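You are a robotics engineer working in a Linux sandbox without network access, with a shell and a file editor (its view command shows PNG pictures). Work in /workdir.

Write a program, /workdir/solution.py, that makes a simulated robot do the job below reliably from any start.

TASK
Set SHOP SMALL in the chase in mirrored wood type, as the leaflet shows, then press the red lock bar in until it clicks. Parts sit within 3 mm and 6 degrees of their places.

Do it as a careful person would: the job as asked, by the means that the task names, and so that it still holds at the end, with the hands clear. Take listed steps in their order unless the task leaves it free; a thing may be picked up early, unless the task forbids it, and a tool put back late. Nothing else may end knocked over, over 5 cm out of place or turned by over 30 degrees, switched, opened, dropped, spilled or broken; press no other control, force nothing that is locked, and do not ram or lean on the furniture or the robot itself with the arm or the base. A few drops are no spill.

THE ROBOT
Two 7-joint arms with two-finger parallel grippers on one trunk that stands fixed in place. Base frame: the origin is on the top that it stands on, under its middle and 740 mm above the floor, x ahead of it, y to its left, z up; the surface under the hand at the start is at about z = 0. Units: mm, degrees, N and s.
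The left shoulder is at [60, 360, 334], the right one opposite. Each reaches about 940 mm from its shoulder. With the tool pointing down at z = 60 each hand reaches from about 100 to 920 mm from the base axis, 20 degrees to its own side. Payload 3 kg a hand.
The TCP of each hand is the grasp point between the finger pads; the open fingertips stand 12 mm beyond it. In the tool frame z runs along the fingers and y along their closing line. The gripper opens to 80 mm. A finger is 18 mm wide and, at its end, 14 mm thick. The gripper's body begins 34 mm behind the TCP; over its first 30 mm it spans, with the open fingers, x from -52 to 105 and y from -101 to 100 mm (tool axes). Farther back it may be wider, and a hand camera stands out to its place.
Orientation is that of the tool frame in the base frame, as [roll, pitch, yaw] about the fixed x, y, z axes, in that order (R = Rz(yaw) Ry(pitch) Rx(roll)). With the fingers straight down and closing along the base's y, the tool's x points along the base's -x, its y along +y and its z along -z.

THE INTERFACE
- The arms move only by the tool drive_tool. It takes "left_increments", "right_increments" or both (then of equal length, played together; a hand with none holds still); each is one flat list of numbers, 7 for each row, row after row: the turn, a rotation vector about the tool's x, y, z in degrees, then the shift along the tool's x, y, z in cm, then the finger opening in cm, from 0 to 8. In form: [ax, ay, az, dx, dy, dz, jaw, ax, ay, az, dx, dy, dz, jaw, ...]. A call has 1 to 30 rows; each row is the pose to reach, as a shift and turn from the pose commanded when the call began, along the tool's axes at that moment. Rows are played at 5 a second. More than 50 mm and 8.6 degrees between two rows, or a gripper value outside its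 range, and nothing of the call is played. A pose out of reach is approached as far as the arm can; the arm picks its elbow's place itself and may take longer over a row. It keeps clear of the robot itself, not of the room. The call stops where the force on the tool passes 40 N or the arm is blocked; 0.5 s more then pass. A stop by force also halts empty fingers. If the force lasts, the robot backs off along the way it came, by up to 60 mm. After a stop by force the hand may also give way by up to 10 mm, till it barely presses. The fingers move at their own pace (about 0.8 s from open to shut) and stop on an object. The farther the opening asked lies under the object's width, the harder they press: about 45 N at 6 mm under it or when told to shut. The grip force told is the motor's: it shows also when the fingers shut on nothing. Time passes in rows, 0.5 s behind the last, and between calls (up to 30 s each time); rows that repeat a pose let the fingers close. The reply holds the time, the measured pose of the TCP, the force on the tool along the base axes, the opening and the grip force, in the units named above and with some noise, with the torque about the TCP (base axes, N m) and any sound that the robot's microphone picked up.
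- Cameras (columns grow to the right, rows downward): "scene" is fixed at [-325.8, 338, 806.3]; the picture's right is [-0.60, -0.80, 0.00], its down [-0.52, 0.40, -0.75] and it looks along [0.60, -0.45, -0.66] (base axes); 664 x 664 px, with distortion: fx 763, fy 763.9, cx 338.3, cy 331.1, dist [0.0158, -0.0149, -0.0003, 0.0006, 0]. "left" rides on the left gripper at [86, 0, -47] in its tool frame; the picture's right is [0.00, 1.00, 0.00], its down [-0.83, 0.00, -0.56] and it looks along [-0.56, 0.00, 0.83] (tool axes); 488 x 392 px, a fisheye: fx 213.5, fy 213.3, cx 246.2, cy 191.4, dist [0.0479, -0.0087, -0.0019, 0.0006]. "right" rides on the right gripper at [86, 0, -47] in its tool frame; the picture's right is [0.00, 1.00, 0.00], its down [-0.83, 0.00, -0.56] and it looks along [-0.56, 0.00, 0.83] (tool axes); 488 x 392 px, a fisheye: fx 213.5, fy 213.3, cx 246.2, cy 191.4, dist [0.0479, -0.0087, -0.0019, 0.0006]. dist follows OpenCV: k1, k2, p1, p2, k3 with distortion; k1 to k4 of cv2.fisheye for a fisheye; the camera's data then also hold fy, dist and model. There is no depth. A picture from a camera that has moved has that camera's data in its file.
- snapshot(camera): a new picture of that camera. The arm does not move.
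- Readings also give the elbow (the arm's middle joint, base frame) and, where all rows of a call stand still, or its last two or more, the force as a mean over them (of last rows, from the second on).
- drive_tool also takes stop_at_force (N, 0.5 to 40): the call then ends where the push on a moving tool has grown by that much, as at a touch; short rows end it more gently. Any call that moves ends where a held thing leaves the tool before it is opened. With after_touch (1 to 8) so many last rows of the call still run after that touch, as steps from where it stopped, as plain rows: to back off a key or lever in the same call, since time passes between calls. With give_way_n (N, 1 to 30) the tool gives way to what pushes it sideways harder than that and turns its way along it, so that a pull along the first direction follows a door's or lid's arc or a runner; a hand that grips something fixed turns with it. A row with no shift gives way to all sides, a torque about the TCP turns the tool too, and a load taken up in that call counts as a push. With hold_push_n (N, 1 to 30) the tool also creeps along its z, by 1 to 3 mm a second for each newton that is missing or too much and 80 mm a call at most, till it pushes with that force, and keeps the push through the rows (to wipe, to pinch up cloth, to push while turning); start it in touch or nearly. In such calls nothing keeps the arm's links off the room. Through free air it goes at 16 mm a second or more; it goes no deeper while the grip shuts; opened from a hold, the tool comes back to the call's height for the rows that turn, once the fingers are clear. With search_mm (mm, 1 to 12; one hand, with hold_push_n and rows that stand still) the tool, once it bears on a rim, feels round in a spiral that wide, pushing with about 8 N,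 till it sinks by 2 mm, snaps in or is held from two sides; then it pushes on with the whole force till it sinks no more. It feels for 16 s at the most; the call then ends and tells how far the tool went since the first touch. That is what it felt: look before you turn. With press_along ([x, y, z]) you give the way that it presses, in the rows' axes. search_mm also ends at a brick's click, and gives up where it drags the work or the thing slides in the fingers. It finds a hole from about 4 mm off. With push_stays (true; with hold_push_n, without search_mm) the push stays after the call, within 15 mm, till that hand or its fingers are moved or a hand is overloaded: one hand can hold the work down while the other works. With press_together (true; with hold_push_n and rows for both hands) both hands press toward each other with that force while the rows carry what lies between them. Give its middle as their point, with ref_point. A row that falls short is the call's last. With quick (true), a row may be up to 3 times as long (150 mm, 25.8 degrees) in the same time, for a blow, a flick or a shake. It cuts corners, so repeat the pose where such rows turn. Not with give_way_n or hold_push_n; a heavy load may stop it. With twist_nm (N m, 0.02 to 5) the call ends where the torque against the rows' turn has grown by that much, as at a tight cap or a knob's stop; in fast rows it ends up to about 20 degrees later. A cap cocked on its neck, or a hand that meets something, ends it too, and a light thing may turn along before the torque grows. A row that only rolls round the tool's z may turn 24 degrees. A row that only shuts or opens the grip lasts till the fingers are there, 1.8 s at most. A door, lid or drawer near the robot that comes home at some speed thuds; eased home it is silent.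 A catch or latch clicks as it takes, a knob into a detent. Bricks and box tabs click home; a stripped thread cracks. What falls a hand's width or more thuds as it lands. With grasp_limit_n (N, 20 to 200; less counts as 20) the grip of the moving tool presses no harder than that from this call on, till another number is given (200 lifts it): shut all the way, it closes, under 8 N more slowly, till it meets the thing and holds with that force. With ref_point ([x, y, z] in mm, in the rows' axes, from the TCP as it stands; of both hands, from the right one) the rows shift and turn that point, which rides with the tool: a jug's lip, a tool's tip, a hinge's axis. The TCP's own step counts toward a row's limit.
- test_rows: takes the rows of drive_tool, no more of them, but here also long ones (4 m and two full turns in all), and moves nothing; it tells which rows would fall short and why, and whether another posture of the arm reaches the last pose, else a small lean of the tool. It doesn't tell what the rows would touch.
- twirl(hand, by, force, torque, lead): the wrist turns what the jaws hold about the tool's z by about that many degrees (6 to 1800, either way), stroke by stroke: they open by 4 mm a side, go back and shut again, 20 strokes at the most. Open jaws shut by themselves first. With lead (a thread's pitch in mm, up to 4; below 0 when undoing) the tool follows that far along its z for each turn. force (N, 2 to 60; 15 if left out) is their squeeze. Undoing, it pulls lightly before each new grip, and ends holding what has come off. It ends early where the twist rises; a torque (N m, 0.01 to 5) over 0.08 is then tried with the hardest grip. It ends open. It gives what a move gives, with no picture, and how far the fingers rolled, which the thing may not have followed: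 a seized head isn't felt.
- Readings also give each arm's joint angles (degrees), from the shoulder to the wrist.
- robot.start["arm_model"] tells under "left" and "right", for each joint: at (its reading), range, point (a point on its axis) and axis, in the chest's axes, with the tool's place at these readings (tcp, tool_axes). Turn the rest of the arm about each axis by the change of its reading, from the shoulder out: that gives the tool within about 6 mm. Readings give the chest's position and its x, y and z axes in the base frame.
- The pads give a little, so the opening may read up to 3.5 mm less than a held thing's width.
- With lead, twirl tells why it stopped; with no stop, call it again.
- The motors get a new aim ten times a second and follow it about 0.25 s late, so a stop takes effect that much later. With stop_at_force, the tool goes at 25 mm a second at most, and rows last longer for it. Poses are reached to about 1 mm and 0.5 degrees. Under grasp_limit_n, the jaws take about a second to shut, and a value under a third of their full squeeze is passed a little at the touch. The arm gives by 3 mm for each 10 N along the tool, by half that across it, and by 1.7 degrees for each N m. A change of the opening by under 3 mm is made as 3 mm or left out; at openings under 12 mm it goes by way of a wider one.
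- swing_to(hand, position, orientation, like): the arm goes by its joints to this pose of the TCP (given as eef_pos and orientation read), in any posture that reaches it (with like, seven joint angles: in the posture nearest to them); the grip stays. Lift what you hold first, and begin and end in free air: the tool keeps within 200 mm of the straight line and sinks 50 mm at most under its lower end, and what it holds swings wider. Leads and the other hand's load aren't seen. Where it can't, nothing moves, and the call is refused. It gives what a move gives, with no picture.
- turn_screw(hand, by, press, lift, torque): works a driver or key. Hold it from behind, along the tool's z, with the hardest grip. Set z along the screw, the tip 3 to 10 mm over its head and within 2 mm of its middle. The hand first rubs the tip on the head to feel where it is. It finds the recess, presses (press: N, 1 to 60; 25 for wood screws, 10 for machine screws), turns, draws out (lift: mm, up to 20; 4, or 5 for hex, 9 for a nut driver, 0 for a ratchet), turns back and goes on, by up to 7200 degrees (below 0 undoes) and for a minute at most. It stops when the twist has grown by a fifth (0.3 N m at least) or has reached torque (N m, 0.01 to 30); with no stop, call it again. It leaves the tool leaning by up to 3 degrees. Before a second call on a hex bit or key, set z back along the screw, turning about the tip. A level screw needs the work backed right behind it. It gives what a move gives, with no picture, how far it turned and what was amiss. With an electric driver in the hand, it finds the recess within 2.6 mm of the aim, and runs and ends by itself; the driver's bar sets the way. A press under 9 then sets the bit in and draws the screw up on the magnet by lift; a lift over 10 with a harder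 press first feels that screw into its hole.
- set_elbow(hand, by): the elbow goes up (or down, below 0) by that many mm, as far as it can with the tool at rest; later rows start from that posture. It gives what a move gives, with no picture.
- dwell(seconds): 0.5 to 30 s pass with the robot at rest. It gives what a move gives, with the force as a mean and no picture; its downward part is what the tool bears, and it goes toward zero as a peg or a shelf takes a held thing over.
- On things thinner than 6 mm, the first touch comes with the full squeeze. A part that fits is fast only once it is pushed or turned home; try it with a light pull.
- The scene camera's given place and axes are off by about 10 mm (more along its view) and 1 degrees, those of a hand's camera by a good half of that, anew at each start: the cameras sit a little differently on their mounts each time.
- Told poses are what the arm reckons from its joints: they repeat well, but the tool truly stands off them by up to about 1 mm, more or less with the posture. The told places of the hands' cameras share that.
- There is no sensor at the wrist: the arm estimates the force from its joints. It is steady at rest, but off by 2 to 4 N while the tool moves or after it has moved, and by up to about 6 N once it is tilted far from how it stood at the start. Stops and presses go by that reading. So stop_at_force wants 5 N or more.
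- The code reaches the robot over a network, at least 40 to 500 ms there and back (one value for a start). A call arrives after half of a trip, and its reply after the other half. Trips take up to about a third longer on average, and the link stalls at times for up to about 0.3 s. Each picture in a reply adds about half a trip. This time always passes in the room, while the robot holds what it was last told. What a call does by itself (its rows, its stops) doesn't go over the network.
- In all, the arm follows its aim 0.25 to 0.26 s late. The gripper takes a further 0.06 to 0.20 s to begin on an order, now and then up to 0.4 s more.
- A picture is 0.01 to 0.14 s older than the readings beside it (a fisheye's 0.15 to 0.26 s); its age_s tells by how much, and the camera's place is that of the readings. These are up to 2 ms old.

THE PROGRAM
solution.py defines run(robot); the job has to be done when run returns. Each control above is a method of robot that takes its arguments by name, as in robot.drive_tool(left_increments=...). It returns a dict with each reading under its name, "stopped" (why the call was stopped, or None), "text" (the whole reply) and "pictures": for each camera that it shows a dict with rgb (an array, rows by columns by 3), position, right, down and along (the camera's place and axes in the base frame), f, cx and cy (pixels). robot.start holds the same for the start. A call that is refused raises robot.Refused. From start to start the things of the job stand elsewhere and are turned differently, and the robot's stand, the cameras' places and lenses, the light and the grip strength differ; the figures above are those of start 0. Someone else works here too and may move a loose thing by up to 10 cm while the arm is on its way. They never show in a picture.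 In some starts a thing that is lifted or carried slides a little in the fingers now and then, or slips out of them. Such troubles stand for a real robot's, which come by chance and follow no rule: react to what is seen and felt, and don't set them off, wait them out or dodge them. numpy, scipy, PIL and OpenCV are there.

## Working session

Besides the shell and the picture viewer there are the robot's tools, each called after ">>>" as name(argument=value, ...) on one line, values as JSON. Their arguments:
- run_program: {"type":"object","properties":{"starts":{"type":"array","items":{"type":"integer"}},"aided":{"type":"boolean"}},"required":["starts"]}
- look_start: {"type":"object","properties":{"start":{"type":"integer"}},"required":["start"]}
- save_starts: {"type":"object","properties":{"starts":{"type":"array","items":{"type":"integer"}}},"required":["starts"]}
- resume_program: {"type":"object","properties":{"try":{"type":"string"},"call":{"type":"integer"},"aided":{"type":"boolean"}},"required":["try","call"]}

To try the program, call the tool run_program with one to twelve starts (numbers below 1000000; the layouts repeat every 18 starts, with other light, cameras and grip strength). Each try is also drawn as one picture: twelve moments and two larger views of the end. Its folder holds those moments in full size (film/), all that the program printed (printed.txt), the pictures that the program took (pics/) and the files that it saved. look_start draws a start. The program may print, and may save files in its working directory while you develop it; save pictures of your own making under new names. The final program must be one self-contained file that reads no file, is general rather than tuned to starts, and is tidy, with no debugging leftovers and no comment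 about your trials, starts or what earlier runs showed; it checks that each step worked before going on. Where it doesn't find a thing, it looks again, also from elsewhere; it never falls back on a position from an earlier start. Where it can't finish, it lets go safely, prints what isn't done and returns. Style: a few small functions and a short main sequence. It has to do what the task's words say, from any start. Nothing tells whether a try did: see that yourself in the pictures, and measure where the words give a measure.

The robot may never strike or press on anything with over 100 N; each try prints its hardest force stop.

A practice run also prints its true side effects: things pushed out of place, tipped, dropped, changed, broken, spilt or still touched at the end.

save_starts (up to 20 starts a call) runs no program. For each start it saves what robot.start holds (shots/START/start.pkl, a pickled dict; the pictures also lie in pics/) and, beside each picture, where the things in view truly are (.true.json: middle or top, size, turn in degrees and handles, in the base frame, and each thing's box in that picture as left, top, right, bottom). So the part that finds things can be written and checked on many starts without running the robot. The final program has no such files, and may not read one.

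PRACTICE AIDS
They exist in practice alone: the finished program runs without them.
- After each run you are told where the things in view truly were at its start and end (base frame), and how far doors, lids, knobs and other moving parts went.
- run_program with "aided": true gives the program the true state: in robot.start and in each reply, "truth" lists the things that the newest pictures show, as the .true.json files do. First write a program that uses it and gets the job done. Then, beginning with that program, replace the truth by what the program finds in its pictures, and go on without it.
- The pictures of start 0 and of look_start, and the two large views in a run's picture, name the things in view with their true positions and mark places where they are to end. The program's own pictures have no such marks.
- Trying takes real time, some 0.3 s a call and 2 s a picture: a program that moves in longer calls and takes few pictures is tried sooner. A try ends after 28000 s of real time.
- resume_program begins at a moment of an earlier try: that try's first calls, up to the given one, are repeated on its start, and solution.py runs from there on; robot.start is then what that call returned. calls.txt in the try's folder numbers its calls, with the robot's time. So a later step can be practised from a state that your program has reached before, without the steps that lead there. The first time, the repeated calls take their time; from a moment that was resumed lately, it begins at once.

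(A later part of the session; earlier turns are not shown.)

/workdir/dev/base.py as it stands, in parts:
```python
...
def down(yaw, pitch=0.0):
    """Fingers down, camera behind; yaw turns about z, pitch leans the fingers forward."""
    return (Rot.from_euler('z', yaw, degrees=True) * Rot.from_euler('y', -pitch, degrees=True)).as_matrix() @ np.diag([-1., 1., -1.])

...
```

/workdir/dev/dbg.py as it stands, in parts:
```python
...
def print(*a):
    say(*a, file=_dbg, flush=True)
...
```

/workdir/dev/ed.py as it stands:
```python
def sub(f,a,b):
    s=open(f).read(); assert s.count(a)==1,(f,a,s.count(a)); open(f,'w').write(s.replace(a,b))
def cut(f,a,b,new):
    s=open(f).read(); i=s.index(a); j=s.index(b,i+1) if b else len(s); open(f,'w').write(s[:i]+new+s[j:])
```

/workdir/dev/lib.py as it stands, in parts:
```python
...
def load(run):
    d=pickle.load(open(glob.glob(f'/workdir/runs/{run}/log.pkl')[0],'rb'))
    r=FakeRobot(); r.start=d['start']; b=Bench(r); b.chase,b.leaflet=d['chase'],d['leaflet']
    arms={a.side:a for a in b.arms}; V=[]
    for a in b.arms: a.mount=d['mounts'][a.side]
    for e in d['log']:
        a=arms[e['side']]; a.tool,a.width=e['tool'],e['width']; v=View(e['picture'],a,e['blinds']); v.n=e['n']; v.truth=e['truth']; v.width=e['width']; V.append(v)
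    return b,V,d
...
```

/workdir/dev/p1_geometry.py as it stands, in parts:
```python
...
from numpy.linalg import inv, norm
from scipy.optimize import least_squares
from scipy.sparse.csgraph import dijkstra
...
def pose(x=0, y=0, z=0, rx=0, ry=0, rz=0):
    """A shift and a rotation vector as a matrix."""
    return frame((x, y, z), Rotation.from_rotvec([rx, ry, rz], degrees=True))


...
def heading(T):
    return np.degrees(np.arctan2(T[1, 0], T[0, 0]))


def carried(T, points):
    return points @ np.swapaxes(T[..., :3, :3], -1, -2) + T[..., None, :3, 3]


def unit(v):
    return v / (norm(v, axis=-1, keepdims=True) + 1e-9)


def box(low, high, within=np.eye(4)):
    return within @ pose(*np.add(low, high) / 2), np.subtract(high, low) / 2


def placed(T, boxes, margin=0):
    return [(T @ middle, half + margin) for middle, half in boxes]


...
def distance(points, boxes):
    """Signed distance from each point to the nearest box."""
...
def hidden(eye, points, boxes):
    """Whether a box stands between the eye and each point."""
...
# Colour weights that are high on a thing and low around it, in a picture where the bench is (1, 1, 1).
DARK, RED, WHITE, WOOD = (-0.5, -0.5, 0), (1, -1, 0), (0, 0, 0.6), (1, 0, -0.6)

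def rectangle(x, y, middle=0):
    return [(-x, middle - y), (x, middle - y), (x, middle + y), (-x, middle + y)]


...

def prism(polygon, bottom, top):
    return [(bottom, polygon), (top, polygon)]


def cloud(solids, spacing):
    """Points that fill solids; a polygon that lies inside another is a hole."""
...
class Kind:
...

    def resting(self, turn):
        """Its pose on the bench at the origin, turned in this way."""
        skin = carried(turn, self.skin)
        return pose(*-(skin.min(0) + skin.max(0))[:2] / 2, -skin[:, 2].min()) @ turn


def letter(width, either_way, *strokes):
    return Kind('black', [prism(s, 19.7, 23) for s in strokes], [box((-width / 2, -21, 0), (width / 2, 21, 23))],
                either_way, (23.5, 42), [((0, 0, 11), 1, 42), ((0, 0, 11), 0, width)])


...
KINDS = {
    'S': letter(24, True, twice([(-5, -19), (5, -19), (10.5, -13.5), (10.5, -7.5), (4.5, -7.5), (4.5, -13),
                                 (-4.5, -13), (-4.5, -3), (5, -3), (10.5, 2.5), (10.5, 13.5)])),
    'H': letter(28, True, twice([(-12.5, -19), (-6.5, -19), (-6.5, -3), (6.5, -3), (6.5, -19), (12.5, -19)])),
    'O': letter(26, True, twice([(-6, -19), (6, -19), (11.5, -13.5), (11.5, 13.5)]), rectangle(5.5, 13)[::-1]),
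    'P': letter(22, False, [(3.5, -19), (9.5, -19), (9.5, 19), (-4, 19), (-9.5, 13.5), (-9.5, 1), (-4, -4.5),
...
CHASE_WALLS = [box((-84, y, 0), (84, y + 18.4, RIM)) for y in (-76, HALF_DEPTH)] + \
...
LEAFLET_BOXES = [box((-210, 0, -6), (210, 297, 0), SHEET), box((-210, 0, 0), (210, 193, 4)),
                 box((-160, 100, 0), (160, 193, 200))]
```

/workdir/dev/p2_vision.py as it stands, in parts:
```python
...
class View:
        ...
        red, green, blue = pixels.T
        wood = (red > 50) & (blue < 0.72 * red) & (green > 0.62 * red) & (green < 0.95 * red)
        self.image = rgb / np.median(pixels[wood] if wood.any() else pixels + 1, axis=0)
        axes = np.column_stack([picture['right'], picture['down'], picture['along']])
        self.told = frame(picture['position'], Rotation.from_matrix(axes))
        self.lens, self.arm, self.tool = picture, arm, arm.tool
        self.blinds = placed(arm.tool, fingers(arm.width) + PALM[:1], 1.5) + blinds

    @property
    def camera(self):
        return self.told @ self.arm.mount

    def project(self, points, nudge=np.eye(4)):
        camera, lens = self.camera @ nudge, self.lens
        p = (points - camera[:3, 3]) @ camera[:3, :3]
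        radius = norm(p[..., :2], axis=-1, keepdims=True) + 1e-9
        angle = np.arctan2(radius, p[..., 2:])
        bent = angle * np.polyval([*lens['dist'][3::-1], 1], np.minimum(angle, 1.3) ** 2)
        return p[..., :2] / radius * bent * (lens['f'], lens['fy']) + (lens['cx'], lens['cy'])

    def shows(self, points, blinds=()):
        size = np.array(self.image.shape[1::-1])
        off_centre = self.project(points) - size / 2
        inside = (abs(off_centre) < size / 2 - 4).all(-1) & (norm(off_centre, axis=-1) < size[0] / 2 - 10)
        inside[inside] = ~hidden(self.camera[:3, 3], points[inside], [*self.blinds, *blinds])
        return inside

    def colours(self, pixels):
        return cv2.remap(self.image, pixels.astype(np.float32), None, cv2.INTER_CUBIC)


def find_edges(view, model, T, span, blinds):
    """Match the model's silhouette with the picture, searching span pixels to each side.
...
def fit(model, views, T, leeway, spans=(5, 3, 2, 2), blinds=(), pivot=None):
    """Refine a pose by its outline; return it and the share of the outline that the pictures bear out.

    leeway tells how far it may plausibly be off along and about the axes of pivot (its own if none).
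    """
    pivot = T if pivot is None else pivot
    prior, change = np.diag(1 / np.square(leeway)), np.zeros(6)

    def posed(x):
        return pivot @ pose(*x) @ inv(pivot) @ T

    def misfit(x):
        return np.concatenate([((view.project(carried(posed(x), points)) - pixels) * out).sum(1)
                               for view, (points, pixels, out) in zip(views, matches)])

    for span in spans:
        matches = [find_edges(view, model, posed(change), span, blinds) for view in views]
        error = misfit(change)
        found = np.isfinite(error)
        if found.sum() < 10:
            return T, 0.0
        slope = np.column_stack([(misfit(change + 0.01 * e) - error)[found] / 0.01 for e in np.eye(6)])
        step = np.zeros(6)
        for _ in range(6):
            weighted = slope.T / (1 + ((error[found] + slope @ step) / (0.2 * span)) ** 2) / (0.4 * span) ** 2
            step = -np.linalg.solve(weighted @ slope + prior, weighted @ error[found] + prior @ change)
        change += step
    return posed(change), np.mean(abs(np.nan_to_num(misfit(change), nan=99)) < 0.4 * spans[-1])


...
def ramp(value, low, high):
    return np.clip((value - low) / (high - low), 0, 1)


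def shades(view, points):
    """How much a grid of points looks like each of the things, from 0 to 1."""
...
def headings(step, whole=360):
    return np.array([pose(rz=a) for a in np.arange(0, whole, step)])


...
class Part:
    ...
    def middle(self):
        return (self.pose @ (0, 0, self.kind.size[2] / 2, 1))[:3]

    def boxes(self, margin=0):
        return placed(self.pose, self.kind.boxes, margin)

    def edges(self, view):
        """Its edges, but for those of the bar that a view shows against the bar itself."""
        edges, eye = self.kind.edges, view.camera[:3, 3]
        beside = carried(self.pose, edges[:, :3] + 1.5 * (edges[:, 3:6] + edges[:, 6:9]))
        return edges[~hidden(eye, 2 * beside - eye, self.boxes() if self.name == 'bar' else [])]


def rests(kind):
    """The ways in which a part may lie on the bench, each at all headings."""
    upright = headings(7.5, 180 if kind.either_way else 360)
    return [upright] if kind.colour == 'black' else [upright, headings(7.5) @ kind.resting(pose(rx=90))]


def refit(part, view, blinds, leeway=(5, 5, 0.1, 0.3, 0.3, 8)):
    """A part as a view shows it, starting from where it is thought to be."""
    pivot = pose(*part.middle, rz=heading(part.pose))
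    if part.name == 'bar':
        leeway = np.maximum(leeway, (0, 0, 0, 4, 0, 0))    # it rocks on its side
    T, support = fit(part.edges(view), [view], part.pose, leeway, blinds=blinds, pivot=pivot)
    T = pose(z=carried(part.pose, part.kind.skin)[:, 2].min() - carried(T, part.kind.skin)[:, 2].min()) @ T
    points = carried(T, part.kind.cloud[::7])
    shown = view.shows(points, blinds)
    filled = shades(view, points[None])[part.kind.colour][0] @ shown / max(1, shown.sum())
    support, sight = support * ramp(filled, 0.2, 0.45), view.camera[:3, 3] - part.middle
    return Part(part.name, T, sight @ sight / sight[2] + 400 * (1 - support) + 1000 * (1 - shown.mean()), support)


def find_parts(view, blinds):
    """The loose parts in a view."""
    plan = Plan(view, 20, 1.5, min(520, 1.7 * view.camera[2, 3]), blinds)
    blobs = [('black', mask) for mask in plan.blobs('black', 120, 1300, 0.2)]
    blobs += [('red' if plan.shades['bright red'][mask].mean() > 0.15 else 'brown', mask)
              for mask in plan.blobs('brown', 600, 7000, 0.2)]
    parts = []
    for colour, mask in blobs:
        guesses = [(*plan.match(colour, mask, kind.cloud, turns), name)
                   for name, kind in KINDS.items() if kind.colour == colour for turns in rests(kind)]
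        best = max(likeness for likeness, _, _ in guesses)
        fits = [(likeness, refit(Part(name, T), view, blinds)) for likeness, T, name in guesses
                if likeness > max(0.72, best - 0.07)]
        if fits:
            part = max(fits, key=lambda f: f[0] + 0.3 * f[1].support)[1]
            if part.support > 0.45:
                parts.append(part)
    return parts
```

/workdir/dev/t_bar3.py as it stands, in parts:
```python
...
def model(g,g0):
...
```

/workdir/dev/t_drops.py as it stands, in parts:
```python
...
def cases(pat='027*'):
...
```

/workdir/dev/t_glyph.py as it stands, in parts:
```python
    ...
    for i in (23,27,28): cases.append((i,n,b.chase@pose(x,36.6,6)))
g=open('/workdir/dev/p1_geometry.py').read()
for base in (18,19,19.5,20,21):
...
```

View /tmp/a.png

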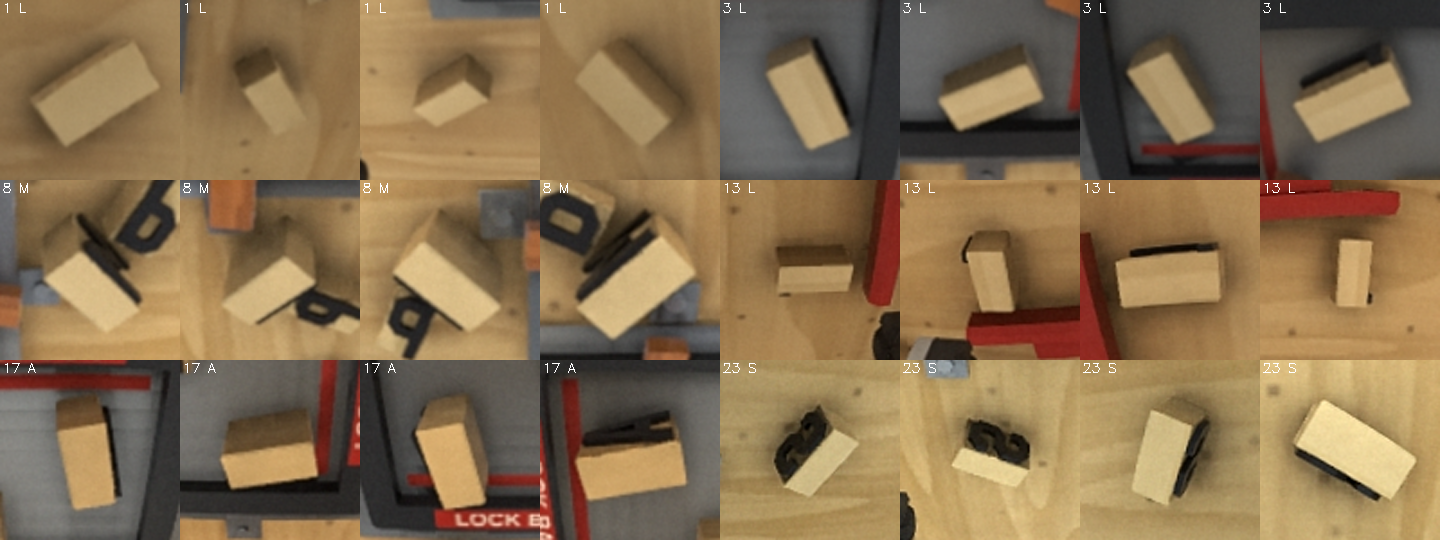

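```bash
cd /workdir/dev; mkdir -p bak1; cp p?_*.py bak1/; cat > e4.py <<'E'
from ed import *
f='p1_geometry.py'
sub(f,"from scipy.optimize","from scipy.fft import fft2, ifft2\nfrom scipy.optimize")
sub(f,"DARK, RED, WHITE, WOOD = (-0.5, -0.5, 0), (1, -1, 0), (0, 0, 0.6), (1, 0, -0.6)",
 "DARK, PALE, RED, WHITE, WOOD = (-0.5, -0.5, 0), (0.3, 0.4, 0.3), (1, -1, 0), (0, 0, 0.6), (1, 0, -0.6)\n\n"
 "# The ways in which a part may lie: upright, on its sides, on its ends and upside down.\n"
 "RESTS = [np.eye(4), pose(ry=90), pose(ry=-90), pose(rx=90), pose(rx=-90), pose(ry=180)]")
sub(f,'''def prism(polygon''','''def top_face(model, up):
    """Those edge samples that lie round the faces that look up, made to count as seen from any side."""
    rows = np.vstack([model, model[:, np.r_[:3, 6:9, 3:6, 9:12]]])
    rows = rows[rows[:, 3:6] @ up > 0.7]
    rows[:, 6:9] = 0.01 * rows[:, 6:9] - rows[:, 3:6]
    return rows


def prism(polygon''')
sub(f,'''    def resting(self, turn):''','''    def body(self, colour):
        """The edges of the wood under a letter's face."""
        return edges(colour, prism(rectangle(*self.size[:2] / 2), 0, SHOULDER), 1.5)

    def resting(self, turn):''')
sub(f,"prism(s, 19.7, 23)","prism(s, SHOULDER, 23)")
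sub(f,"# The ways in which","SHOULDER = 19.7    # the height of a letter's wood, on which its black face stands\n\n# The ways in which")
f='p2_vision.py'
sub(f,"matches = [find_edges(view, model, posed(change), span, blinds) for view in views]",
      "matches = [find_edges(view, m, posed(change), span, blinds) for view, m in zip(views, models)]")
sub(f,"    pivot = T if pivot is None else pivot\n","    pivot = T if pivot is None else pivot\n    models = [model(view) if callable(model) else model for view in views]\n")
cut(f,"    def edges(self, view):","def rests(kind)",'''    @property
    def tumbled(self):
        """Whether it is a letter that shows its wood rather than its face."""
        return self.kind.colour == 'black' and self.pose[2, 2] < 0.7

    def edges(self, view):
        """Its edges, but for those that a view shows behind or against the part itself."""
        kind, eye = self.kind, (inv(self.pose) @ view.camera)[:3, 3]
        if self.tumbled:
            wood = [box(kind.skin.min(0), (*kind.size[:2] / 2, SHOULDER))]
            face = kind.edges[~hidden(eye, kind.edges[:, :3], wood)]
            return np.vstack([face, top_face(kind.body(PALE), self.pose[2, :3])])
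        beside = kind.edges[:, :3] + 1.5 * (kind.edges[:, 3:6] + kind.edges[:, 6:9])
        return kind.edges[~hidden(eye, 2 * beside - eye, kind.boxes if self.name == 'bar' else [])]


''')
sub(f,"fit(part.edges(view), [view],","fit(part.edges, [view],")
sub(f,"support, sight = support * ramp(filled, 0.2, 0.45),","support, sight = support * max(part.tumbled, ramp(filled, 0.2, 0.45)),")
open(f,'a').write('''GRID = np.arange(-128, 128) * 1.5    # round the place where a lost part is looked for


def guesses_at(name, views, place):
    """Poses near a place, in any rest and on top of anything, in which a part's top face fits the views' edges."""
    kind, (x, y) = KINDS[name], np.meshgrid(place[0] + GRID, place[1] + GRID)

    @cache
    def slopes(colour, height):
        total = 0
        for view in views:
            shade = view.colours(view.project(np.dstack([x, y, np.full(x.shape, height)]))) @ colour
            down_y, down_x = np.gradient(-cv2.GaussianBlur(shade, (0, 0), 1.0))
            total += (down_x + 1j * down_y) / (np.hypot(down_x, down_y) + 0.02)
        return fft2(np.complex64(total))

    for rest in map(kind.resting, RESTS):
        face = top_face(kind.body(PALE) if Part(name, rest).tumbled else kind.edges, rest[2, :3])
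        level = np.median(carried(rest, face[:, :3])[:, 2])
        face = face[abs(carried(rest, face[:, :3])[:, 2] - level) < 6]
        heights = 3 * (round(level / 3) + np.arange(11))
        turns, best, which = headings(7.5) @ rest, np.zeros(x.shape), np.zeros((*x.shape, 2), int)
        for i, turn in enumerate(turns):
            column, row = np.rint(carried(turn, face[:, :3])[:, :2].T / 1.5).astype(int)
            kernel = np.zeros(x.shape, np.complex64)
            kernel[row, column] = unit(face[:, 3:6] + face[:, 6:9]) @ turn[:3, :3].T @ (1, 1j, 0)
            kernel = fft2(kernel).conj()
            for height in heights:
                score = ifft2(slopes(tuple(face[0, 9:]), height) * kernel).real
                which[score > best], best = (i, height), np.maximum(best, score)
        for _ in range(4):
            at = np.unravel_index(best.argmax(), best.shape)
            i, height = which[at]
            yield best[at]/len(face)/len(views), pose(x[at], y[at], height - level) @ turns[i]
            best[np.hypot(x - x[at], y - y[at]) < 20] = 0


def settle(part, views, blinds, spans=(6, 4, 3, 2, 2)):
    """A part as several views show it, at any height and tilt; also by how many points they bear it out."""
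    T, support = fit(part.edges, views, part.pose, (4, 4, 4, 12, 12, 8), spans, blinds, pose(*part.middle))
    part = Part(part.name, T, 200, support)
    return part, (support - 0.5) * sum(len(find_edges(v, part.edges(v), T, 2, blinds)[0]) for v in views)
''')
E
python e4.py; cat > t_s.py <<'E'
exec(open('t_drops.py').read().split("if __name__")[0])
sel=list(map(int,sys.argv[1:])); res={}
for i,(run,b,D,W,known,t) in enumerate(cases()):
    if sel and i not in sel: continue
    t0=time.time(); name=D['name']
    G=list(guesses_at(name,W,D['spot'])); t1=time.time()
    res[i]=G
    d=[norm(Part(name,T).middle-t['centre']) for s,T in G]
    print(i,name,t['centre'],t['tilt'],'%.0fs'%(t1-t0),' '.join('%d.%d:%.2f(%.0f)'%(k//4,k%4,G[k][0],d[k]) for k in range(len(G)) if d[k]<12),'| other %.2f'%max(s for (s,T),e in zip(G,d) if e>12),flush=True)
pickle.dump(res,open('/tmp/g%d.pkl'%(sel[0] if sel else 0),'wb'))
E
export OMP_NUM_THREADS=1 OPENBLAS_NUM_THREADS=1; (python t_s.py $(seq 0 14) > /tmp/o1 2>&1 & python t_s.py $(seq 15 29) > /tmp/o2 2>&1; wait); cat /tmp/o1 /tmp/o2
```

```text
0 O [235.0, -84.0, 12.0] 0 3s 0.0:0.78(1) | other 0.40
1 L [241.0, -6.0, 12.0] 180 3s 1.0:0.75(3) 2.0:0.75(3) 5.0:0.74(1) | other 0.65
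2 strip [325.0, -166.0, 21.0] 90 3s 0.0:0.39(3) 3.1:0.60(2) 4.1:0.60(2) 5.0:0.39(4) | other 0.62
3 L [376.0, -61.0, 16.0] 90 3s 1.0:0.83(2) 2.0:0.83(2) 5.0:0.84(4) | other 0.61
4 A [402.0, 9.0, 18.0] 154 3s 1.1:0.55(5) 2.1:0.55(5) 3.0:0.43(10) 4.0:0.43(10) 5.0:0.63(3) | other 0.70
5 bar [247.0, -167.0, 10.0] 90 3s 0.1:0.49(12) 3.0:0.32(2) 4.0:0.32(2) | other 0.50
6 S [365.0, -274.0, 12.0] 0 3s 0.0:0.78(1) | other 0.71
7 strip [323.0, -62.0, 18.0] 90 3s 0.2:0.37(4) 3.2:0.58(3) 4.2:0.58(3) 5.2:0.37(4) | other 0.63
8 M [310.0, 34.0, 18.0] 90 3s 1.0:0.77(1) 2.0:0.77(1) 3.0:0.40(9) 4.0:0.40(9) 5.1:0.42(9) | other 0.43
9 L [290.0, -141.0, 21.0] 90 3s 1.0:0.71(1) 2.0:0.71(1) 5.0:0.72(6) | other 0.67
10 L [227.0, -154.0, 15.0] 169 3s 1.0:0.71(2) 2.0:0.71(2) 5.0:0.73(3) | other 0.70
11 bar [244.0, -122.0, 24.0] 85 3s 3.0:0.28(10) 4.0:0.28(10) | other 0.57
12 L [485.0, -67.0, 12.0] 0 3s 0.0:0.77(2) | other 0.62
13 L [164.0, -15.0, 10.0] 90 3s 0.0:0.50(10) 1.0:0.87(5) 2.0:0.87(5) 5.0:0.69(4) | other 0.47
14 S [258.0, -171.0, 15.0] 9 3s 0.0:0.81(3) | other 0.80
15 bar [115.0, -64.0, 10.0] 90 3s  | other 0.50
16 P [210.0, -12.0, 12.0] 0 3s 0.0:0.77(3) | other 0.88
17 A [311.0, -19.0, 22.0] 90 3s 1.0:0.85(2) 2.0:0.85(2) 3.0:0.46(6) 4.0:0.46(6) 5.0:0.49(9) | other 0.49
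18 bar [208.0, -89.0, 18.0] 0 3s  | other 0.41
19 L [347.0, -37.0, 18.0] 0 3s 0.0:0.79(3) | other 0.58
20 M [276.0, -26.0, 16.0] 169 3s 1.1:0.34(3) 2.1:0.34(3) 3.3:0.32(11) 4.3:0.32(11) 5.0:0.73(1) | other 0.50
21 O [384.0, 194.0, 12.0] 0 3s 0.0:0.80(2) | other 0.52
22 S [347.0, 58.0, 25.0] 21 3s 0.1:0.59(4) | other 0.70
23 S [308.0, 71.0, 12.0] 90 3s 1.0:0.79(1) 2.0:0.79(1) 5.0:0.64(1) | other 0.59
24 bar [386.0, -143.0, 37.0] 109 3s 3.0:0.29(8) 4.0:0.29(8) 5.0:0.51(10) | other 0.62
25 P [317.0, -61.0, 18.0] 180 3s 1.0:0.86(3) 2.0:0.86(3) 3.1:0.39(8) 4.1:0.39(8) 5.0:0.88(3) | other 0.59
26 bar [419.0, -67.0, 23.0] 116 3s 0.2:0.48(11) 3.0:0.27(9) 4.0:0.27(9) 5.0:0.36(10) | other 0.58
27 A [79.0, 133.0, 12.0] 0 3s 0.0:0.56(5) | other 0.84
28 block [316.0, 0.0, 26.0] 90 3s 1.0:0.53(6) 2.0:0.53(6) 3.0:0.50(3) 4.0:0.50(3) | other 0.50
29 S [381.0, 104.0, 12.0] 180 3s 1.1:0.73(4) 2.1:0.73(4) 5.1:0.77(2) | other 0.85
```

```bash
cd /workdir/dev; cat > e5.py <<'E'
from ed import *
f='p2_vision.py'
cut(f,"        for _ in range(4):\n            at =","def settle",'''        found = 0
        while found < 3 and best.any():
            at = np.unravel_index(best.argmax(), best.shape)
            (i, height), best[np.hypot(x - x[at], y - y[at]) < 15] = which[at], 0
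            guess = Part(name, pose(x[at], y[at], height - level) @ turns[i])
            if distance(guess.middle[None], taken) > 3:
                found += 1
                yield guess
                yield Part(name, pose(*guess.middle, rz=180) @ pose(*-guess.middle) @ guess.pose)


''')
sub(f,"def guesses_at(name, views, place):","def guesses_at(name, views, place, taken):")
E
python e5.py; cat > t_s.py <<'E'
exec(open('t_drops.py').read().split("if __name__")[0])
sel=list(map(int,sys.argv[1:])); res={}; last=None
def tilt(T): return np.degrees(np.arccos(np.clip(T[2,2],-1,1)))
for i,(run,b,D,W,known,t) in enumerate(cases()):
    if run!=last: extra=[]; last=run
    if sel and i not in sel: continue
    t0=time.time(); name=D['name']
    taken=[x for p in known+extra for x in p.boxes()]
    blinds=taken+placed(b.leaflet,LEAFLET_BOXES,6)+placed(b.chase,CHASE_WALLS)
    G=list(guesses_at(name,W,D['spot'],taken)); t1=time.time()
    F=sorted((settle(g,W,blinds) for g in G),key=lambda f:-f[1])
    res[i]=[(p.pose,p.support,s) for p,s in F]
    d=[norm(p.middle-t['centre']) for p,s in F]
    if d[0]<10: extra.append(F[0][0])
    print(i,name,t['centre'],t['tilt'],t['yaw'],'%.0f+%.0fs'%(t1-t0,time.time()-t1),' '.join('[%.0f s%.2f d%.1f t%.0f y%.0f]'%(s,p.support,e,tilt(p.pose),heading(p.pose)) for (p,s),e in list(zip(F,d))[:4]),'| other',next(('%.0f s%.2f'%(s,p.support) for (p,s),e in zip(F,d) if e>12),None),flush=True)
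pickle.dump(res,open('/tmp/g%d.pkl'%(sel[0] if sel else 0),'wb'))
E
export OMP_NUM_THREADS=1 OPENBLAS_NUM_THREADS=1; (python t_s.py $(seq 0 17) > /tmp/o1 2>&1 & python t_s.py $(seq 18 29) > /tmp/o2 2>&1; wait); cat /tmp/o1 /tmp/o2
```

```text
0 O [235.0, -84.0, 12.0] 0 -165.0 3+3s [120 s0.97 d1.5 t1 y15] [120 s0.97 d1.5 t1 y-165] [-16 s0.37 d139.5 t82 y-172] [-16 s0.37 d139.5 t82 y8] | other -16 s0.37
1 L [241.0, -6.0, 12.0] 180 37.0 4+3s [107 s0.77 d1.5 t91 y166] [97 s0.77 d1.6 t91 y-16] [96 s0.77 d1.6 t177 y37] [92 s0.78 d1.5 t178 y-143] | other -3 s0.47
2 strip [325.0, -166.0, 21.0] 90 -110.0 3+3s [87 s0.66 d1.0 t87 y-111] [87 s0.66 d1.0 t87 y69] [77 s0.64 d0.5 t92 y69] [77 s0.64 d0.5 t92 y-111] | other -28 s0.36
3 L [376.0, -61.0, 16.0] 90 -69.0 3+3s [123 s0.87 d3.2 t178 y-65] [120 s0.88 d3.1 t177 y115] [95 s0.74 d1.1 t90 y59] [93 s0.72 d1.1 t88 y-77] | other 72 s0.92
4 A [402.0, 9.0, 18.0] 154 130.0 3+3s [168 s0.95 d1.6 t154 y130] [165 s0.94 d1.6 t154 y-50] [-17 s0.42 d148.3 t5 y50] [-18 s0.45 d8.6 t93 y-158] | other -17 s0.42
5 bar [247.0, -167.0, 10.0] 90 -86.0 4+3s [215 s0.89 d0.8 t90 y-86] [215 s0.89 d0.8 t90 y94] [61 s0.62 d10.9 t90 y-86] [61 s0.62 d10.9 t90 y94] | other 26 s0.55
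6 S [365.0, -274.0, 12.0] 0 -125.0 3+2s [93 s0.98 d0.7 t0 y55] [93 s0.98 d0.7 t0 y-125] [7 s0.68 d187.3 t90 y179] [7 s0.68 d187.3 t90 y-1] | other 7 s0.68
7 strip [323.0, -62.0, 18.0] 90 -94.0 3+3s [136 s0.77 d0.6 t92 y-94] [136 s0.77 d0.6 t92 y86] [134 s0.77 d0.7 t88 y86] [134 s0.77 d0.7 t88 y-94] | other 17 s0.57
8 M [310.0, 34.0, 18.0] 90 -47.0 3+3s [113 s0.74 d1.6 t89 y149] [102 s0.73 d1.3 t91 y104] [37 s0.59 d11.0 t175 y-47] [37 s0.59 d11.0 t175 y133] | other -38 s0.36
9 L [290.0, -141.0, 21.0] 90 -117.0 3+3s [132 s0.87 d1.1 t87 y-130] [119 s0.87 d2.8 t167 y152] [104 s0.80 d2.9 t167 y-28] [99 s0.73 d3.0 t93 y50] | other 16 s0.92
10 L [227.0, -154.0, 15.0] 169 136.0 3+2s [133 s0.90 d1.0 t169 y-45] [127 s0.90 d1.0 t169 y135] [119 s0.83 d1.3 t91 y38] [111 s0.77 d1.4 t91 y-139] | other -18 s0.42
11 bar [244.0, -122.0, 24.0] 85 155.0 3+3s [193 s0.86 d0.9 t85 y155] [193 s0.86 d0.9 t85 y-25] [40 s0.58 d17.1 t85 y155] [40 s0.58 d17.1 t85 y-25] | other 40 s0.58
12 L [485.0, -67.0, 12.0] 0 6.0 3+3s [64 s0.96 d0.6 t0 y6] [18 s0.67 d15.4 t3 y-175] [13 s0.58 d128.4 t177 y-179] [13 s0.58 d128.5 t177 y1] | other 18 s0.67
13 L [164.0, -15.0, 10.0] 90 -96.0 3+2s [154 s0.87 d3.2 t91 y-64] [154 s0.99 d2.6 t180 y90] [152 s0.94 d0.3 t89 y110] [150 s0.88 d0.4 t89 y-76] | other 42 s0.83
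14 S [258.0, -171.0, 15.0] 9 -140.0 3+3s [83 s0.98 d0.3 t10 y40] [83 s0.98 d0.3 t10 y-140] [83 s0.69 d178.4 t91 y158] [83 s0.69 d178.4 t91 y-22] | other 83 s0.69
15 bar [115.0, -64.0, 10.0] 90 -84.0 3+3s [13 s0.61 d149.9 t5 y90] [13 s0.61 d149.9 t5 y-90] [2 s0.51 d150.9 t3 y90] [2 s0.51 d150.9 t3 y-90] | other 13 s0.61
16 P [210.0, -12.0, 12.0] 0 -142.0 3+2s [75 s0.96 d0.8 t1 y-142] [14 s0.58 d14.9 t3 y31] [6 s0.53 d14.6 t4 y38] [0 s0.50 d3.0 t3 y38] | other 14 s0.58
17 A [311.0, -19.0, 22.0] 90 -83.0 3+3s [160 s0.87 d1.0 t88 y88] [118 s0.77 d1.1 t88 y-78] [100 s0.72 d3.5 t92 y100] [97 s0.72 d3.3 t93 y-82] | other 21 s0.70
18 bar [208.0, -89.0, 18.0] 0 102.0 3+3s [-1 s0.49 d139.3 t3 y88] [-1 s0.49 d139.3 t3 y-92] [-32 s0.35 d148.0 t85 y-91] [-32 s0.35 d148.0 t85 y89] | other -1 s0.49
19 L [347.0, -37.0, 18.0] 0 89.0 3+3s [39 s0.76 d3.0 t0 y87] [18 s0.62 d13.2 t5 y-93] [5 s0.53 d197.2 t169 y-2] [0 s0.50 d198.1 t165 y178] | other 18 s0.62
20 M [276.0, -26.0, 16.0] 169 -151.0 3+3s [124 s0.80 d1.1 t170 y-152] [124 s0.80 d1.1 t170 y28] [-21 s0.34 d180.4 t4 y-22] [-24 s0.34 d178.7 t5 y156] | other -21 s0.34
21 O [384.0, 194.0, 12.0] 0 -38.0 3+3s [122 s0.98 d0.7 t1 y143] [122 s0.98 d0.7 t1 y-37] [-16 s0.39 d189.6 t88 y89] [-16 s0.39 d189.6 t88 y-91] | other -16 s0.39
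22 S [347.0, 58.0, 25.0] 21 146.0 3+3s [74 s0.87 d0.5 t22 y146] [74 s0.87 d0.5 t22 y-34] [-20 s0.42 d80.6 t95 y1] [-20 s0.42 d80.6 t95 y-179] | other -20 s0.42
23 S [308.0, 71.0, 12.0] 90 -117.0 3+3s [188 s0.91 d0.5 t90 y-149] [188 s0.91 d0.5 t90 y31] [147 s0.91 d3.1 t90 y-152] [147 s0.91 d3.1 t90 y28] | other 27 s0.63
24 bar [386.0, -143.0, 37.0] 109 71.0 3+3s [81 s0.64 d13.3 t110 y70] [81 s0.64 d13.3 t110 y-110] [-25 s0.43 d30.4 t169 y-110] [-25 s0.43 d30.4 t169 y70] | other 81 s0.64
25 P [317.0, -61.0, 18.0] 180 8.0 3+3s [127 s0.88 d1.6 t179 y8] [125 s0.87 d1.6 t179 y-172] [38 s0.59 d3.6 t83 y-3] [16 s0.54 d4.1 t82 y180] | other 5 s0.53
26 bar [419.0, -67.0, 23.0] 116 33.0 3+3s [230 s0.92 d1.1 t115 y32] [230 s0.92 d1.1 t115 y-148] [16 s0.53 d17.4 t115 y33] [16 s0.53 d17.4 t115 y-147] | other 16 s0.53
27 A [79.0, 133.0, 12.0] 0 180.0 3+3s [59 s0.81 d1.4 t1 y-179] [10 s0.55 d230.9 t38 y60] [7 s0.56 d8.3 t27 y-6] [-16 s0.43 d234.3 t5 y-127] | other 10 s0.55
28 block [316.0, 0.0, 26.0] 90 -93.0 3+2s [78 s0.90 d1.4 t90 y86] [78 s0.90 d0.8 t90 y86] [78 s0.90 d1.4 t90 y-94] [78 s0.90 d0.8 t90 y-94] | other 6 s0.53
29 S [381.0, 104.0, 12.0] 180 61.0 3+3s [144 s0.91 d1.9 t178 y-119] [144 s0.91 d1.9 t178 y61] [55 s0.71 d183.8 t83 y-96] [55 s0.71 d183.8 t83 y84] | other 55 s0.71
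```

```bash
cd /workdir/dev; cat > e5.py <<'E'
from ed import *
f='p2_vision.py'
cut(f,"    def edges(self, view):","def rests(kind)",'''    @property
    def wood(self):
        """In its own frame, what may hide a tumbled letter's face."""
        return [box(self.kind.skin.min(0), (*self.kind.size[:2] / 2, SHOULDER))] * self.tumbled

    def edges(self, view):
        """Its edges, but for those that a view shows behind or against the part itself."""
        kind, eye = self.kind, (inv(self.pose) @ view.camera)[:3, 3]
        if self.tumbled:
            face = kind.edges[~hidden(eye, kind.edges[:, :3], self.wood)]
            return np.vstack([face, top_face(kind.body(PALE), self.pose[2, :3])])
        beside = kind.edges[:, :3] + 1.5 * (kind.edges[:, 3:6] + kind.edges[:, 6:9])
        return kind.edges[~hidden(eye, 2 * beside - eye, kind.boxes if self.name == 'bar' else [])]

    def filling(self, view, blinds):
        """For points of its coloured bulk: how much a view shows that colour there; NaN where it can't."""
        points = carried(self.pose, self.kind.cloud[::len(self.kind.cloud) // 100])
        shown = view.shows(points, [*blinds, *placed(self.pose, self.wood)])
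        return np.where(shown, shades(view, points[None])[self.kind.colour][0], np.nan)


''')
sub(f,"return self.kind.colour == 'black' and self.pose[2, 2] < 0.7","return bool(self.kind.colour == 'black' and self.pose[2, 2] < 0.7)")
cut(f,"    points = carried(T, part.kind.cloud[::7])","def find_parts",'''    filling, sight = Part(part.name, T).filling(view, blinds), view.camera[:3, 3] - part.middle
    support *= ramp(np.nansum(filling) / max(1, np.isfinite(filling).sum()), 0.2, 0.45)
    return Part(part.name, T, sight @ sight / sight[2] + 400 * (1 - support) + 1000 * np.isnan(filling).mean(), support)


''')
cut(f,"def settle(",None,'''def settle(part, views, blinds):
    """A part as several views show it, at any height and tilt; also by how many points they bear it out."""
    T, support = fit(part.edges, views, part.pose, (4, 4, 4, 12, 12, 8), (6, 4, 3, 2, 2), blinds, pose(*part.middle))
    part = Part(part.name, T, 200, support)
    e=sum((support - 0.5) * len(find_edges(view, part.edges(view), T, 2, blinds)[0]) for view in views)
    f=sum(np.nansum(part.filling(view, blinds) - 0.5) for view in views)
    part.ef=e,f
    return part, e+f
''')
sub('t_s.py',"'[%.0f s%.2f d%.1f t%.0f y%.0f]'%(s,","'[%.0f%+.0f s%.2f d%.1f t%.0f y%.0f]'%(*p.ef,")
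sub('t_s.py',"'%.0f s%.2f'%(s,p.support)","'%.0f%+.0f s%.2f'%(*p.ef,p.support)")
sub('t_s.py',"    res[i]=[","    F=[f for f in F if distance(f[0].middle[None],taken)>5]\n    res[i]=[")
sub('t_s.py',"list(zip(F,d))[:4]","list(zip(F,d))[:3]")
sub('t_s.py',"t['yaw'],'%.0f+%.0fs'%(t1-t0,time.time()-t1),","t['yaw'],")
E
python e5.py; export OMP_NUM_THREADS=1 OPENBLAS_NUM_THREADS=1; (python t_s.py $(seq 0 17) > /tmp/o1 2>&1 & python t_s.py $(seq 18 29) > /tmp/o2 2>&1; wait); cat /tmp/o1 /tmp/o2
```

```text
0 O [235.0, -84.0, 12.0] 0 -165.0 [120+146 s0.97 d1.5 t1 y-165] [120+145 s0.97 d1.5 t1 y15] [-16-2 s0.37 d139.5 t82 y8] | other -16-2 s0.37
1 L [241.0, -6.0, 12.0] 180 37.0 [96-1 s0.77 d1.6 t177 y37] [92+0 s0.78 d1.5 t178 y-143] [-3+71 s0.47 d243.2 t14 y180] | other -3+71 s0.47
2 strip [325.0, -166.0, 21.0] 90 -110.0 [87+81 s0.66 d1.0 t87 y69] [87+79 s0.66 d1.0 t87 y-111] [77+84 s0.64 d0.5 t92 y69] | other -28+4 s0.36
3 L [376.0, -61.0, 16.0] 90 -69.0 [95+76 s0.74 d1.1 t90 y59] [93+32 s0.72 d1.1 t88 y-77] [123+0 s0.87 d3.2 t178 y-65] | other 39+53 s0.73
4 A [402.0, 9.0, 18.0] 154 130.0 [168+0 s0.95 d1.6 t154 y130] [165+0 s0.94 d1.6 t154 y-50] [-26+60 s0.39 d63.1 t8 y129] | other -26+60 s0.39
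5 bar [247.0, -167.0, 10.0] 90 -86.0 [215+199 s0.89 d0.8 t90 y-86] [215+198 s0.89 d0.8 t90 y94] [61+184 s0.62 d10.9 t90 y-86] | other 26+170 s0.55
6 S [365.0, -274.0, 12.0] 0 -125.0 [93+155 s0.98 d0.7 t0 y55] [93+155 s0.98 d0.7 t0 y-125] [7+0 s0.68 d187.3 t90 y179] | other 7+0 s0.68
7 strip [323.0, -62.0, 18.0] 90 -94.0 [136+81 s0.77 d0.6 t92 y-94] [134+81 s0.77 d0.7 t88 y86] [136+78 s0.77 d0.6 t92 y86] | other 10+5 s0.55
8 M [310.0, 34.0, 18.0] 90 -47.0 [113+71 s0.74 d1.6 t89 y149] [102+75 s0.73 d1.3 t91 y104] [37+0 s0.59 d11.0 t175 y-47] | other -38+0 s0.36
9 L [290.0, -141.0, 21.0] 90 -117.0 [132+4 s0.87 d1.1 t87 y-130] [119+0 s0.87 d2.8 t167 y152] [-19+136 s0.32 d106.2 t7 y-178] | other -19+136 s0.32
10 L [227.0, -154.0, 15.0] 169 136.0 [133+0 s0.90 d1.0 t169 y-45] [127+0 s0.90 d1.0 t169 y135] [105-27 s0.75 d2.6 t89 y39] | other -18+0 s0.42
11 bar [244.0, -122.0, 24.0] 85 155.0 [193+182 s0.86 d0.9 t85 y155] [193+174 s0.86 d0.9 t85 y-25] [40+143 s0.58 d17.1 t85 y-25] | other 40+143 s0.58
12 L [485.0, -67.0, 12.0] 0 6.0 [64+48 s0.96 d0.6 t0 y6] [18+23 s0.67 d15.4 t3 y-175] [13+0 s0.58 d128.5 t177 y1] | other 18+23 s0.67
13 L [164.0, -15.0, 10.0] 90 -96.0 [35+134 s0.77 d212.4 t5 y-175] [42+117 s0.83 d208.3 t5 y-1] [154+0 s0.99 d2.6 t180 y90] | other 35+134 s0.77
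14 S [258.0, -171.0, 15.0] 9 -140.0 [83+158 s0.98 d0.3 t10 y40] [83+148 s0.98 d0.3 t10 y-140] [138-5 s0.91 d182.2 t88 y86] | other 138-5 s0.91
15 bar [115.0, -64.0, 10.0] 90 -84.0 [13+10 s0.61 d149.9 t5 y90] [13+10 s0.61 d149.9 t5 y-90] [2+15 s0.51 d150.9 t3 y90] | other 13+10 s0.61
16 P [210.0, -12.0, 12.0] 0 -142.0 [75+173 s0.96 d0.8 t1 y-142] [14+79 s0.58 d14.9 t3 y31] [122-48 s0.79 d53.6 t89 y121] | other 14+79 s0.58
17 A [311.0, -19.0, 22.0] 90 -83.0 [160+52 s0.87 d1.0 t88 y88] [118+38 s0.77 d1.1 t88 y-78] [67+48 s0.70 d8.9 t88 y-169] | other 21+35 s0.70
18 bar [208.0, -89.0, 18.0] 0 102.0 [-1+3 s0.49 d139.3 t3 y88] [-1-4 s0.49 d139.3 t3 y-92] [-42-2 s0.32 d147.8 t87 y90] | other -1+3 s0.49
19 L [347.0, -37.0, 18.0] 0 89.0 [39+111 s0.76 d3.0 t0 y87] [18+19 s0.62 d13.2 t5 y-93] [-6+22 s0.46 d13.7 t3 y-93] | other 18+19 s0.62
20 M [276.0, -26.0, 16.0] 169 -151.0 [124+0 s0.80 d1.1 t170 y-152] [124+0 s0.80 d1.1 t170 y28] [-24-24 s0.34 d178.7 t5 y156] | other -24-24 s0.34
21 O [384.0, 194.0, 12.0] 0 -38.0 [122+149 s0.98 d0.7 t1 y143] [122+147 s0.98 d0.7 t1 y-37] [-16+8 s0.39 d189.6 t88 y-91] | other -16+8 s0.39
22 S [347.0, 58.0, 25.0] 21 146.0 [74+168 s0.87 d0.5 t22 y-34] [74+158 s0.87 d0.5 t22 y146] [-21+37 s0.39 d16.5 t21 y-56] | other -21+37 s0.39
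23 S [308.0, 71.0, 12.0] 90 -117.0 [188+140 s0.91 d0.5 t90 y-149] [188+134 s0.91 d0.5 t90 y31] [147-22 s0.91 d3.1 t90 y-152] | other 27-1 s0.63
24 bar [386.0, -143.0, 37.0] 109 71.0 [81+172 s0.64 d13.3 t110 y-110] [81+161 s0.64 d13.3 t110 y70] [-71+180 s0.34 d15.2 t4 y-110] | other 81+172 s0.64
25 P [317.0, -61.0, 18.0] 180 8.0 [125+2 s0.87 d1.6 t179 y-172] [127+0 s0.88 d1.6 t179 y8] [38-13 s0.59 d3.6 t83 y-3] | other -1+0 s0.44
26 bar [419.0, -67.0, 23.0] 116 33.0 [230+198 s0.92 d1.1 t115 y32] [230+196 s0.92 d1.1 t115 y-148] [16+159 s0.53 d17.4 t115 y-147] | other 16+159 s0.53
27 A [79.0, 133.0, 12.0] 0 180.0 [59+112 s0.81 d1.4 t1 y-179] [7+97 s0.56 d8.3 t27 y-6] [10+54 s0.55 d230.9 t38 y60] | other 10+54 s0.55
28 block [316.0, 0.0, 26.0] 90 -93.0 [78+102 s0.90 d0.8 t90 y86] [78+102 s0.90 d1.4 t90 y86] [78+100 s0.90 d0.8 t90 y-94] | other -6+31 s0.47
29 S [381.0, 104.0, 12.0] 180 61.0 [144+0 s0.91 d1.9 t178 y61] [144-1 s0.91 d1.9 t178 y-119] [38+0 s0.93 d152.1 t96 y133] | other 38+0 s0.93
```

```bash
cd /workdir/dev; cat > t_a.py <<'E'
exec(open('t_drops.py').read().split("if __name__")[0])
R={**pickle.load(open('/tmp/g0.pkl','rb')),**pickle.load(open('/tmp/g18.pkl','rb'))}
for i,(run,b,D,W,known,t) in enumerate(cases()):
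    s=''
    for T,sup,pts in R[i]:
        p=Part(D['name'],T); d=norm(p.middle-t['centre'])
        if (d>12 and sup>.6 and pts>25) or T is R[i][0][0]: s+=' [%s %.0f s%.2f low%.0f up%.1f %s]'%('T' if d<12 else 'F',pts,sup,carried(T,p.kind.skin)[:,2].min(),T[2,2],carried(inv(b.chase),p.middle[None])[0].round())
    print(i,D['name'],s[:250])
E
python t_a.py
```

```text
0 O  [T 266 s0.97 low-1 up1.0 [ -16. -144.   11.]]
1 L  [T 95 s0.77 low-2 up-1.0 [ -94. -138.   11.]]
2 strip  [T 168 s0.66 low15 up0.0 [ 66. -55.  21.]]
3 L  [T 171 s0.74 low5 up0.0 [-39.  -3.  15.]] [F 92 s0.73 low-6 up-0.3 [ 45. -49.   7.]] [F 62 s0.87 low-4 up-0.9 [ 30. -37.  10.]] [F 54 s0.76 low-4 up-0.9 [ 31. -37.  10.]] [F 26 s0.64 low-3 up-0.9 [ 51. -53.  11.]]
4 A  [T 168 s0.95 low-4 up-0.9 [-107.   23.   17.]]
5 bar  [T 414 s0.89 low-1 up-0.0 [  67. -133.    9.]]
6 S  [T 248 s0.98 low0 up1.0 [174.  35.  12.]]
7 strip  [T 217 s0.77 low6 up-0.0 [-38.  -8.  18.]]
8 M  [T 184 s0.74 low-1 up0.0 [-135.  -21.   17.]]
9 L  [T 136 s0.87 low5 up0.1 [ 40. -40.  20.]] [F 71 s0.64 low-7 up1.0 [31. 66.  5.]]
10 L  [T 133 s0.90 low-1 up-1.0 [  54. -102.   15.]]
11 bar  [T 375 s0.86 low-1 up0.1 [ 22. -87.  23.]]
12 L  [T 112 s0.96 low0 up1.0 [ 16. 155.  12.]] [F 41 s0.67 low-0 up1.0 [  5. 164.  12.]]
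13 L  [F 169 s0.77 low4 up1.0 [-9. 44. 17.]] [F 159 s0.83 low-1 up1.0 [-12.  40.  12.]] [F 147 s0.81 low17 up1.0 [-19.  20.  30.]]
14 S  [T 241 s0.98 low-0 up1.0 [120. -72.  15.]] [F 133 s0.91 low-5 up0.0 [ -35. -166.    8.]] [F 132 s0.89 low-5 up-1.0 [ -31. -166.    9.]] [F 126 s0.89 low-5 up-1.0 [ -31. -166.    9.]] [F 125 s0.91 low-5 up0.0 [ -35. -166.    8.]]
15 bar  [F 23 s0.61 low-17 up1.0 [ 13. -66.   5.]]
16 P  [T 248 s0.96 low-0 up1.0 [ -38. -120.   11.]] [F 74 s0.79 low-3 up0.0 [ -33. -174.    8.]] [F 68 s0.71 low-4 up-1.0 [ -29. -173.    9.]] [F 67 s0.81 low-3 up0.0 [ -33. -174.    8.]]
17 A  [T 212 s0.87 low5 up0.0 [-31. -19.  21.]] [F 56 s0.70 low-9 up1.0 [35. 65.  5.]]
18 bar  [F 2 s0.49 low-12 up1.0 [ -3. -68.  10.]]
19 L  [T 150 s0.76 low5 up1.0 [ 35. -34.  16.]] [F 37 s0.62 low3 up1.0 [ 25. -36.  16.]]
20 M  [T 124 s0.80 low-1 up-1.0 [  26. -103.   15.]]
21 O  [T 271 s0.98 low-0 up1.0 [-194.    4.   11.]]
22 S  [T 241 s0.87 low5 up0.9 [-58. -32.  25.]]
23 S  [T 329 s0.91 low-1 up0.0 [-171.  -22.   12.]] [F 26 s0.63 low26 up-1.0 [ -8. 122.  40.]]
24 bar  [F 253 s0.64 low25 up-0.3 [30. 60. 37.]] [F 242 s0.64 low25 up-0.3 [30. 60. 37.]]
25 P  [T 127 s0.87 low5 up-1.0 [ 12. -14.  17.]]
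26 bar  [T 429 s0.92 low-1 up-0.4 [16. 89. 23.]]
27 A  [T 171 s0.81 low-1 up1.0 [-183. -250.   11.]]
28 block  [T 180 s0.90 low5 up-0.0 [-51. -15.  25.]]
29 S  [T 144 s0.91 low-1 up-1.0 [-153.   50.   11.]] [F 38 s0.93 low16 up-0.1 [-151.  201.   32.]] [F 38 s0.93 low16 up-0.1 [-151.  201.   32.]]
```

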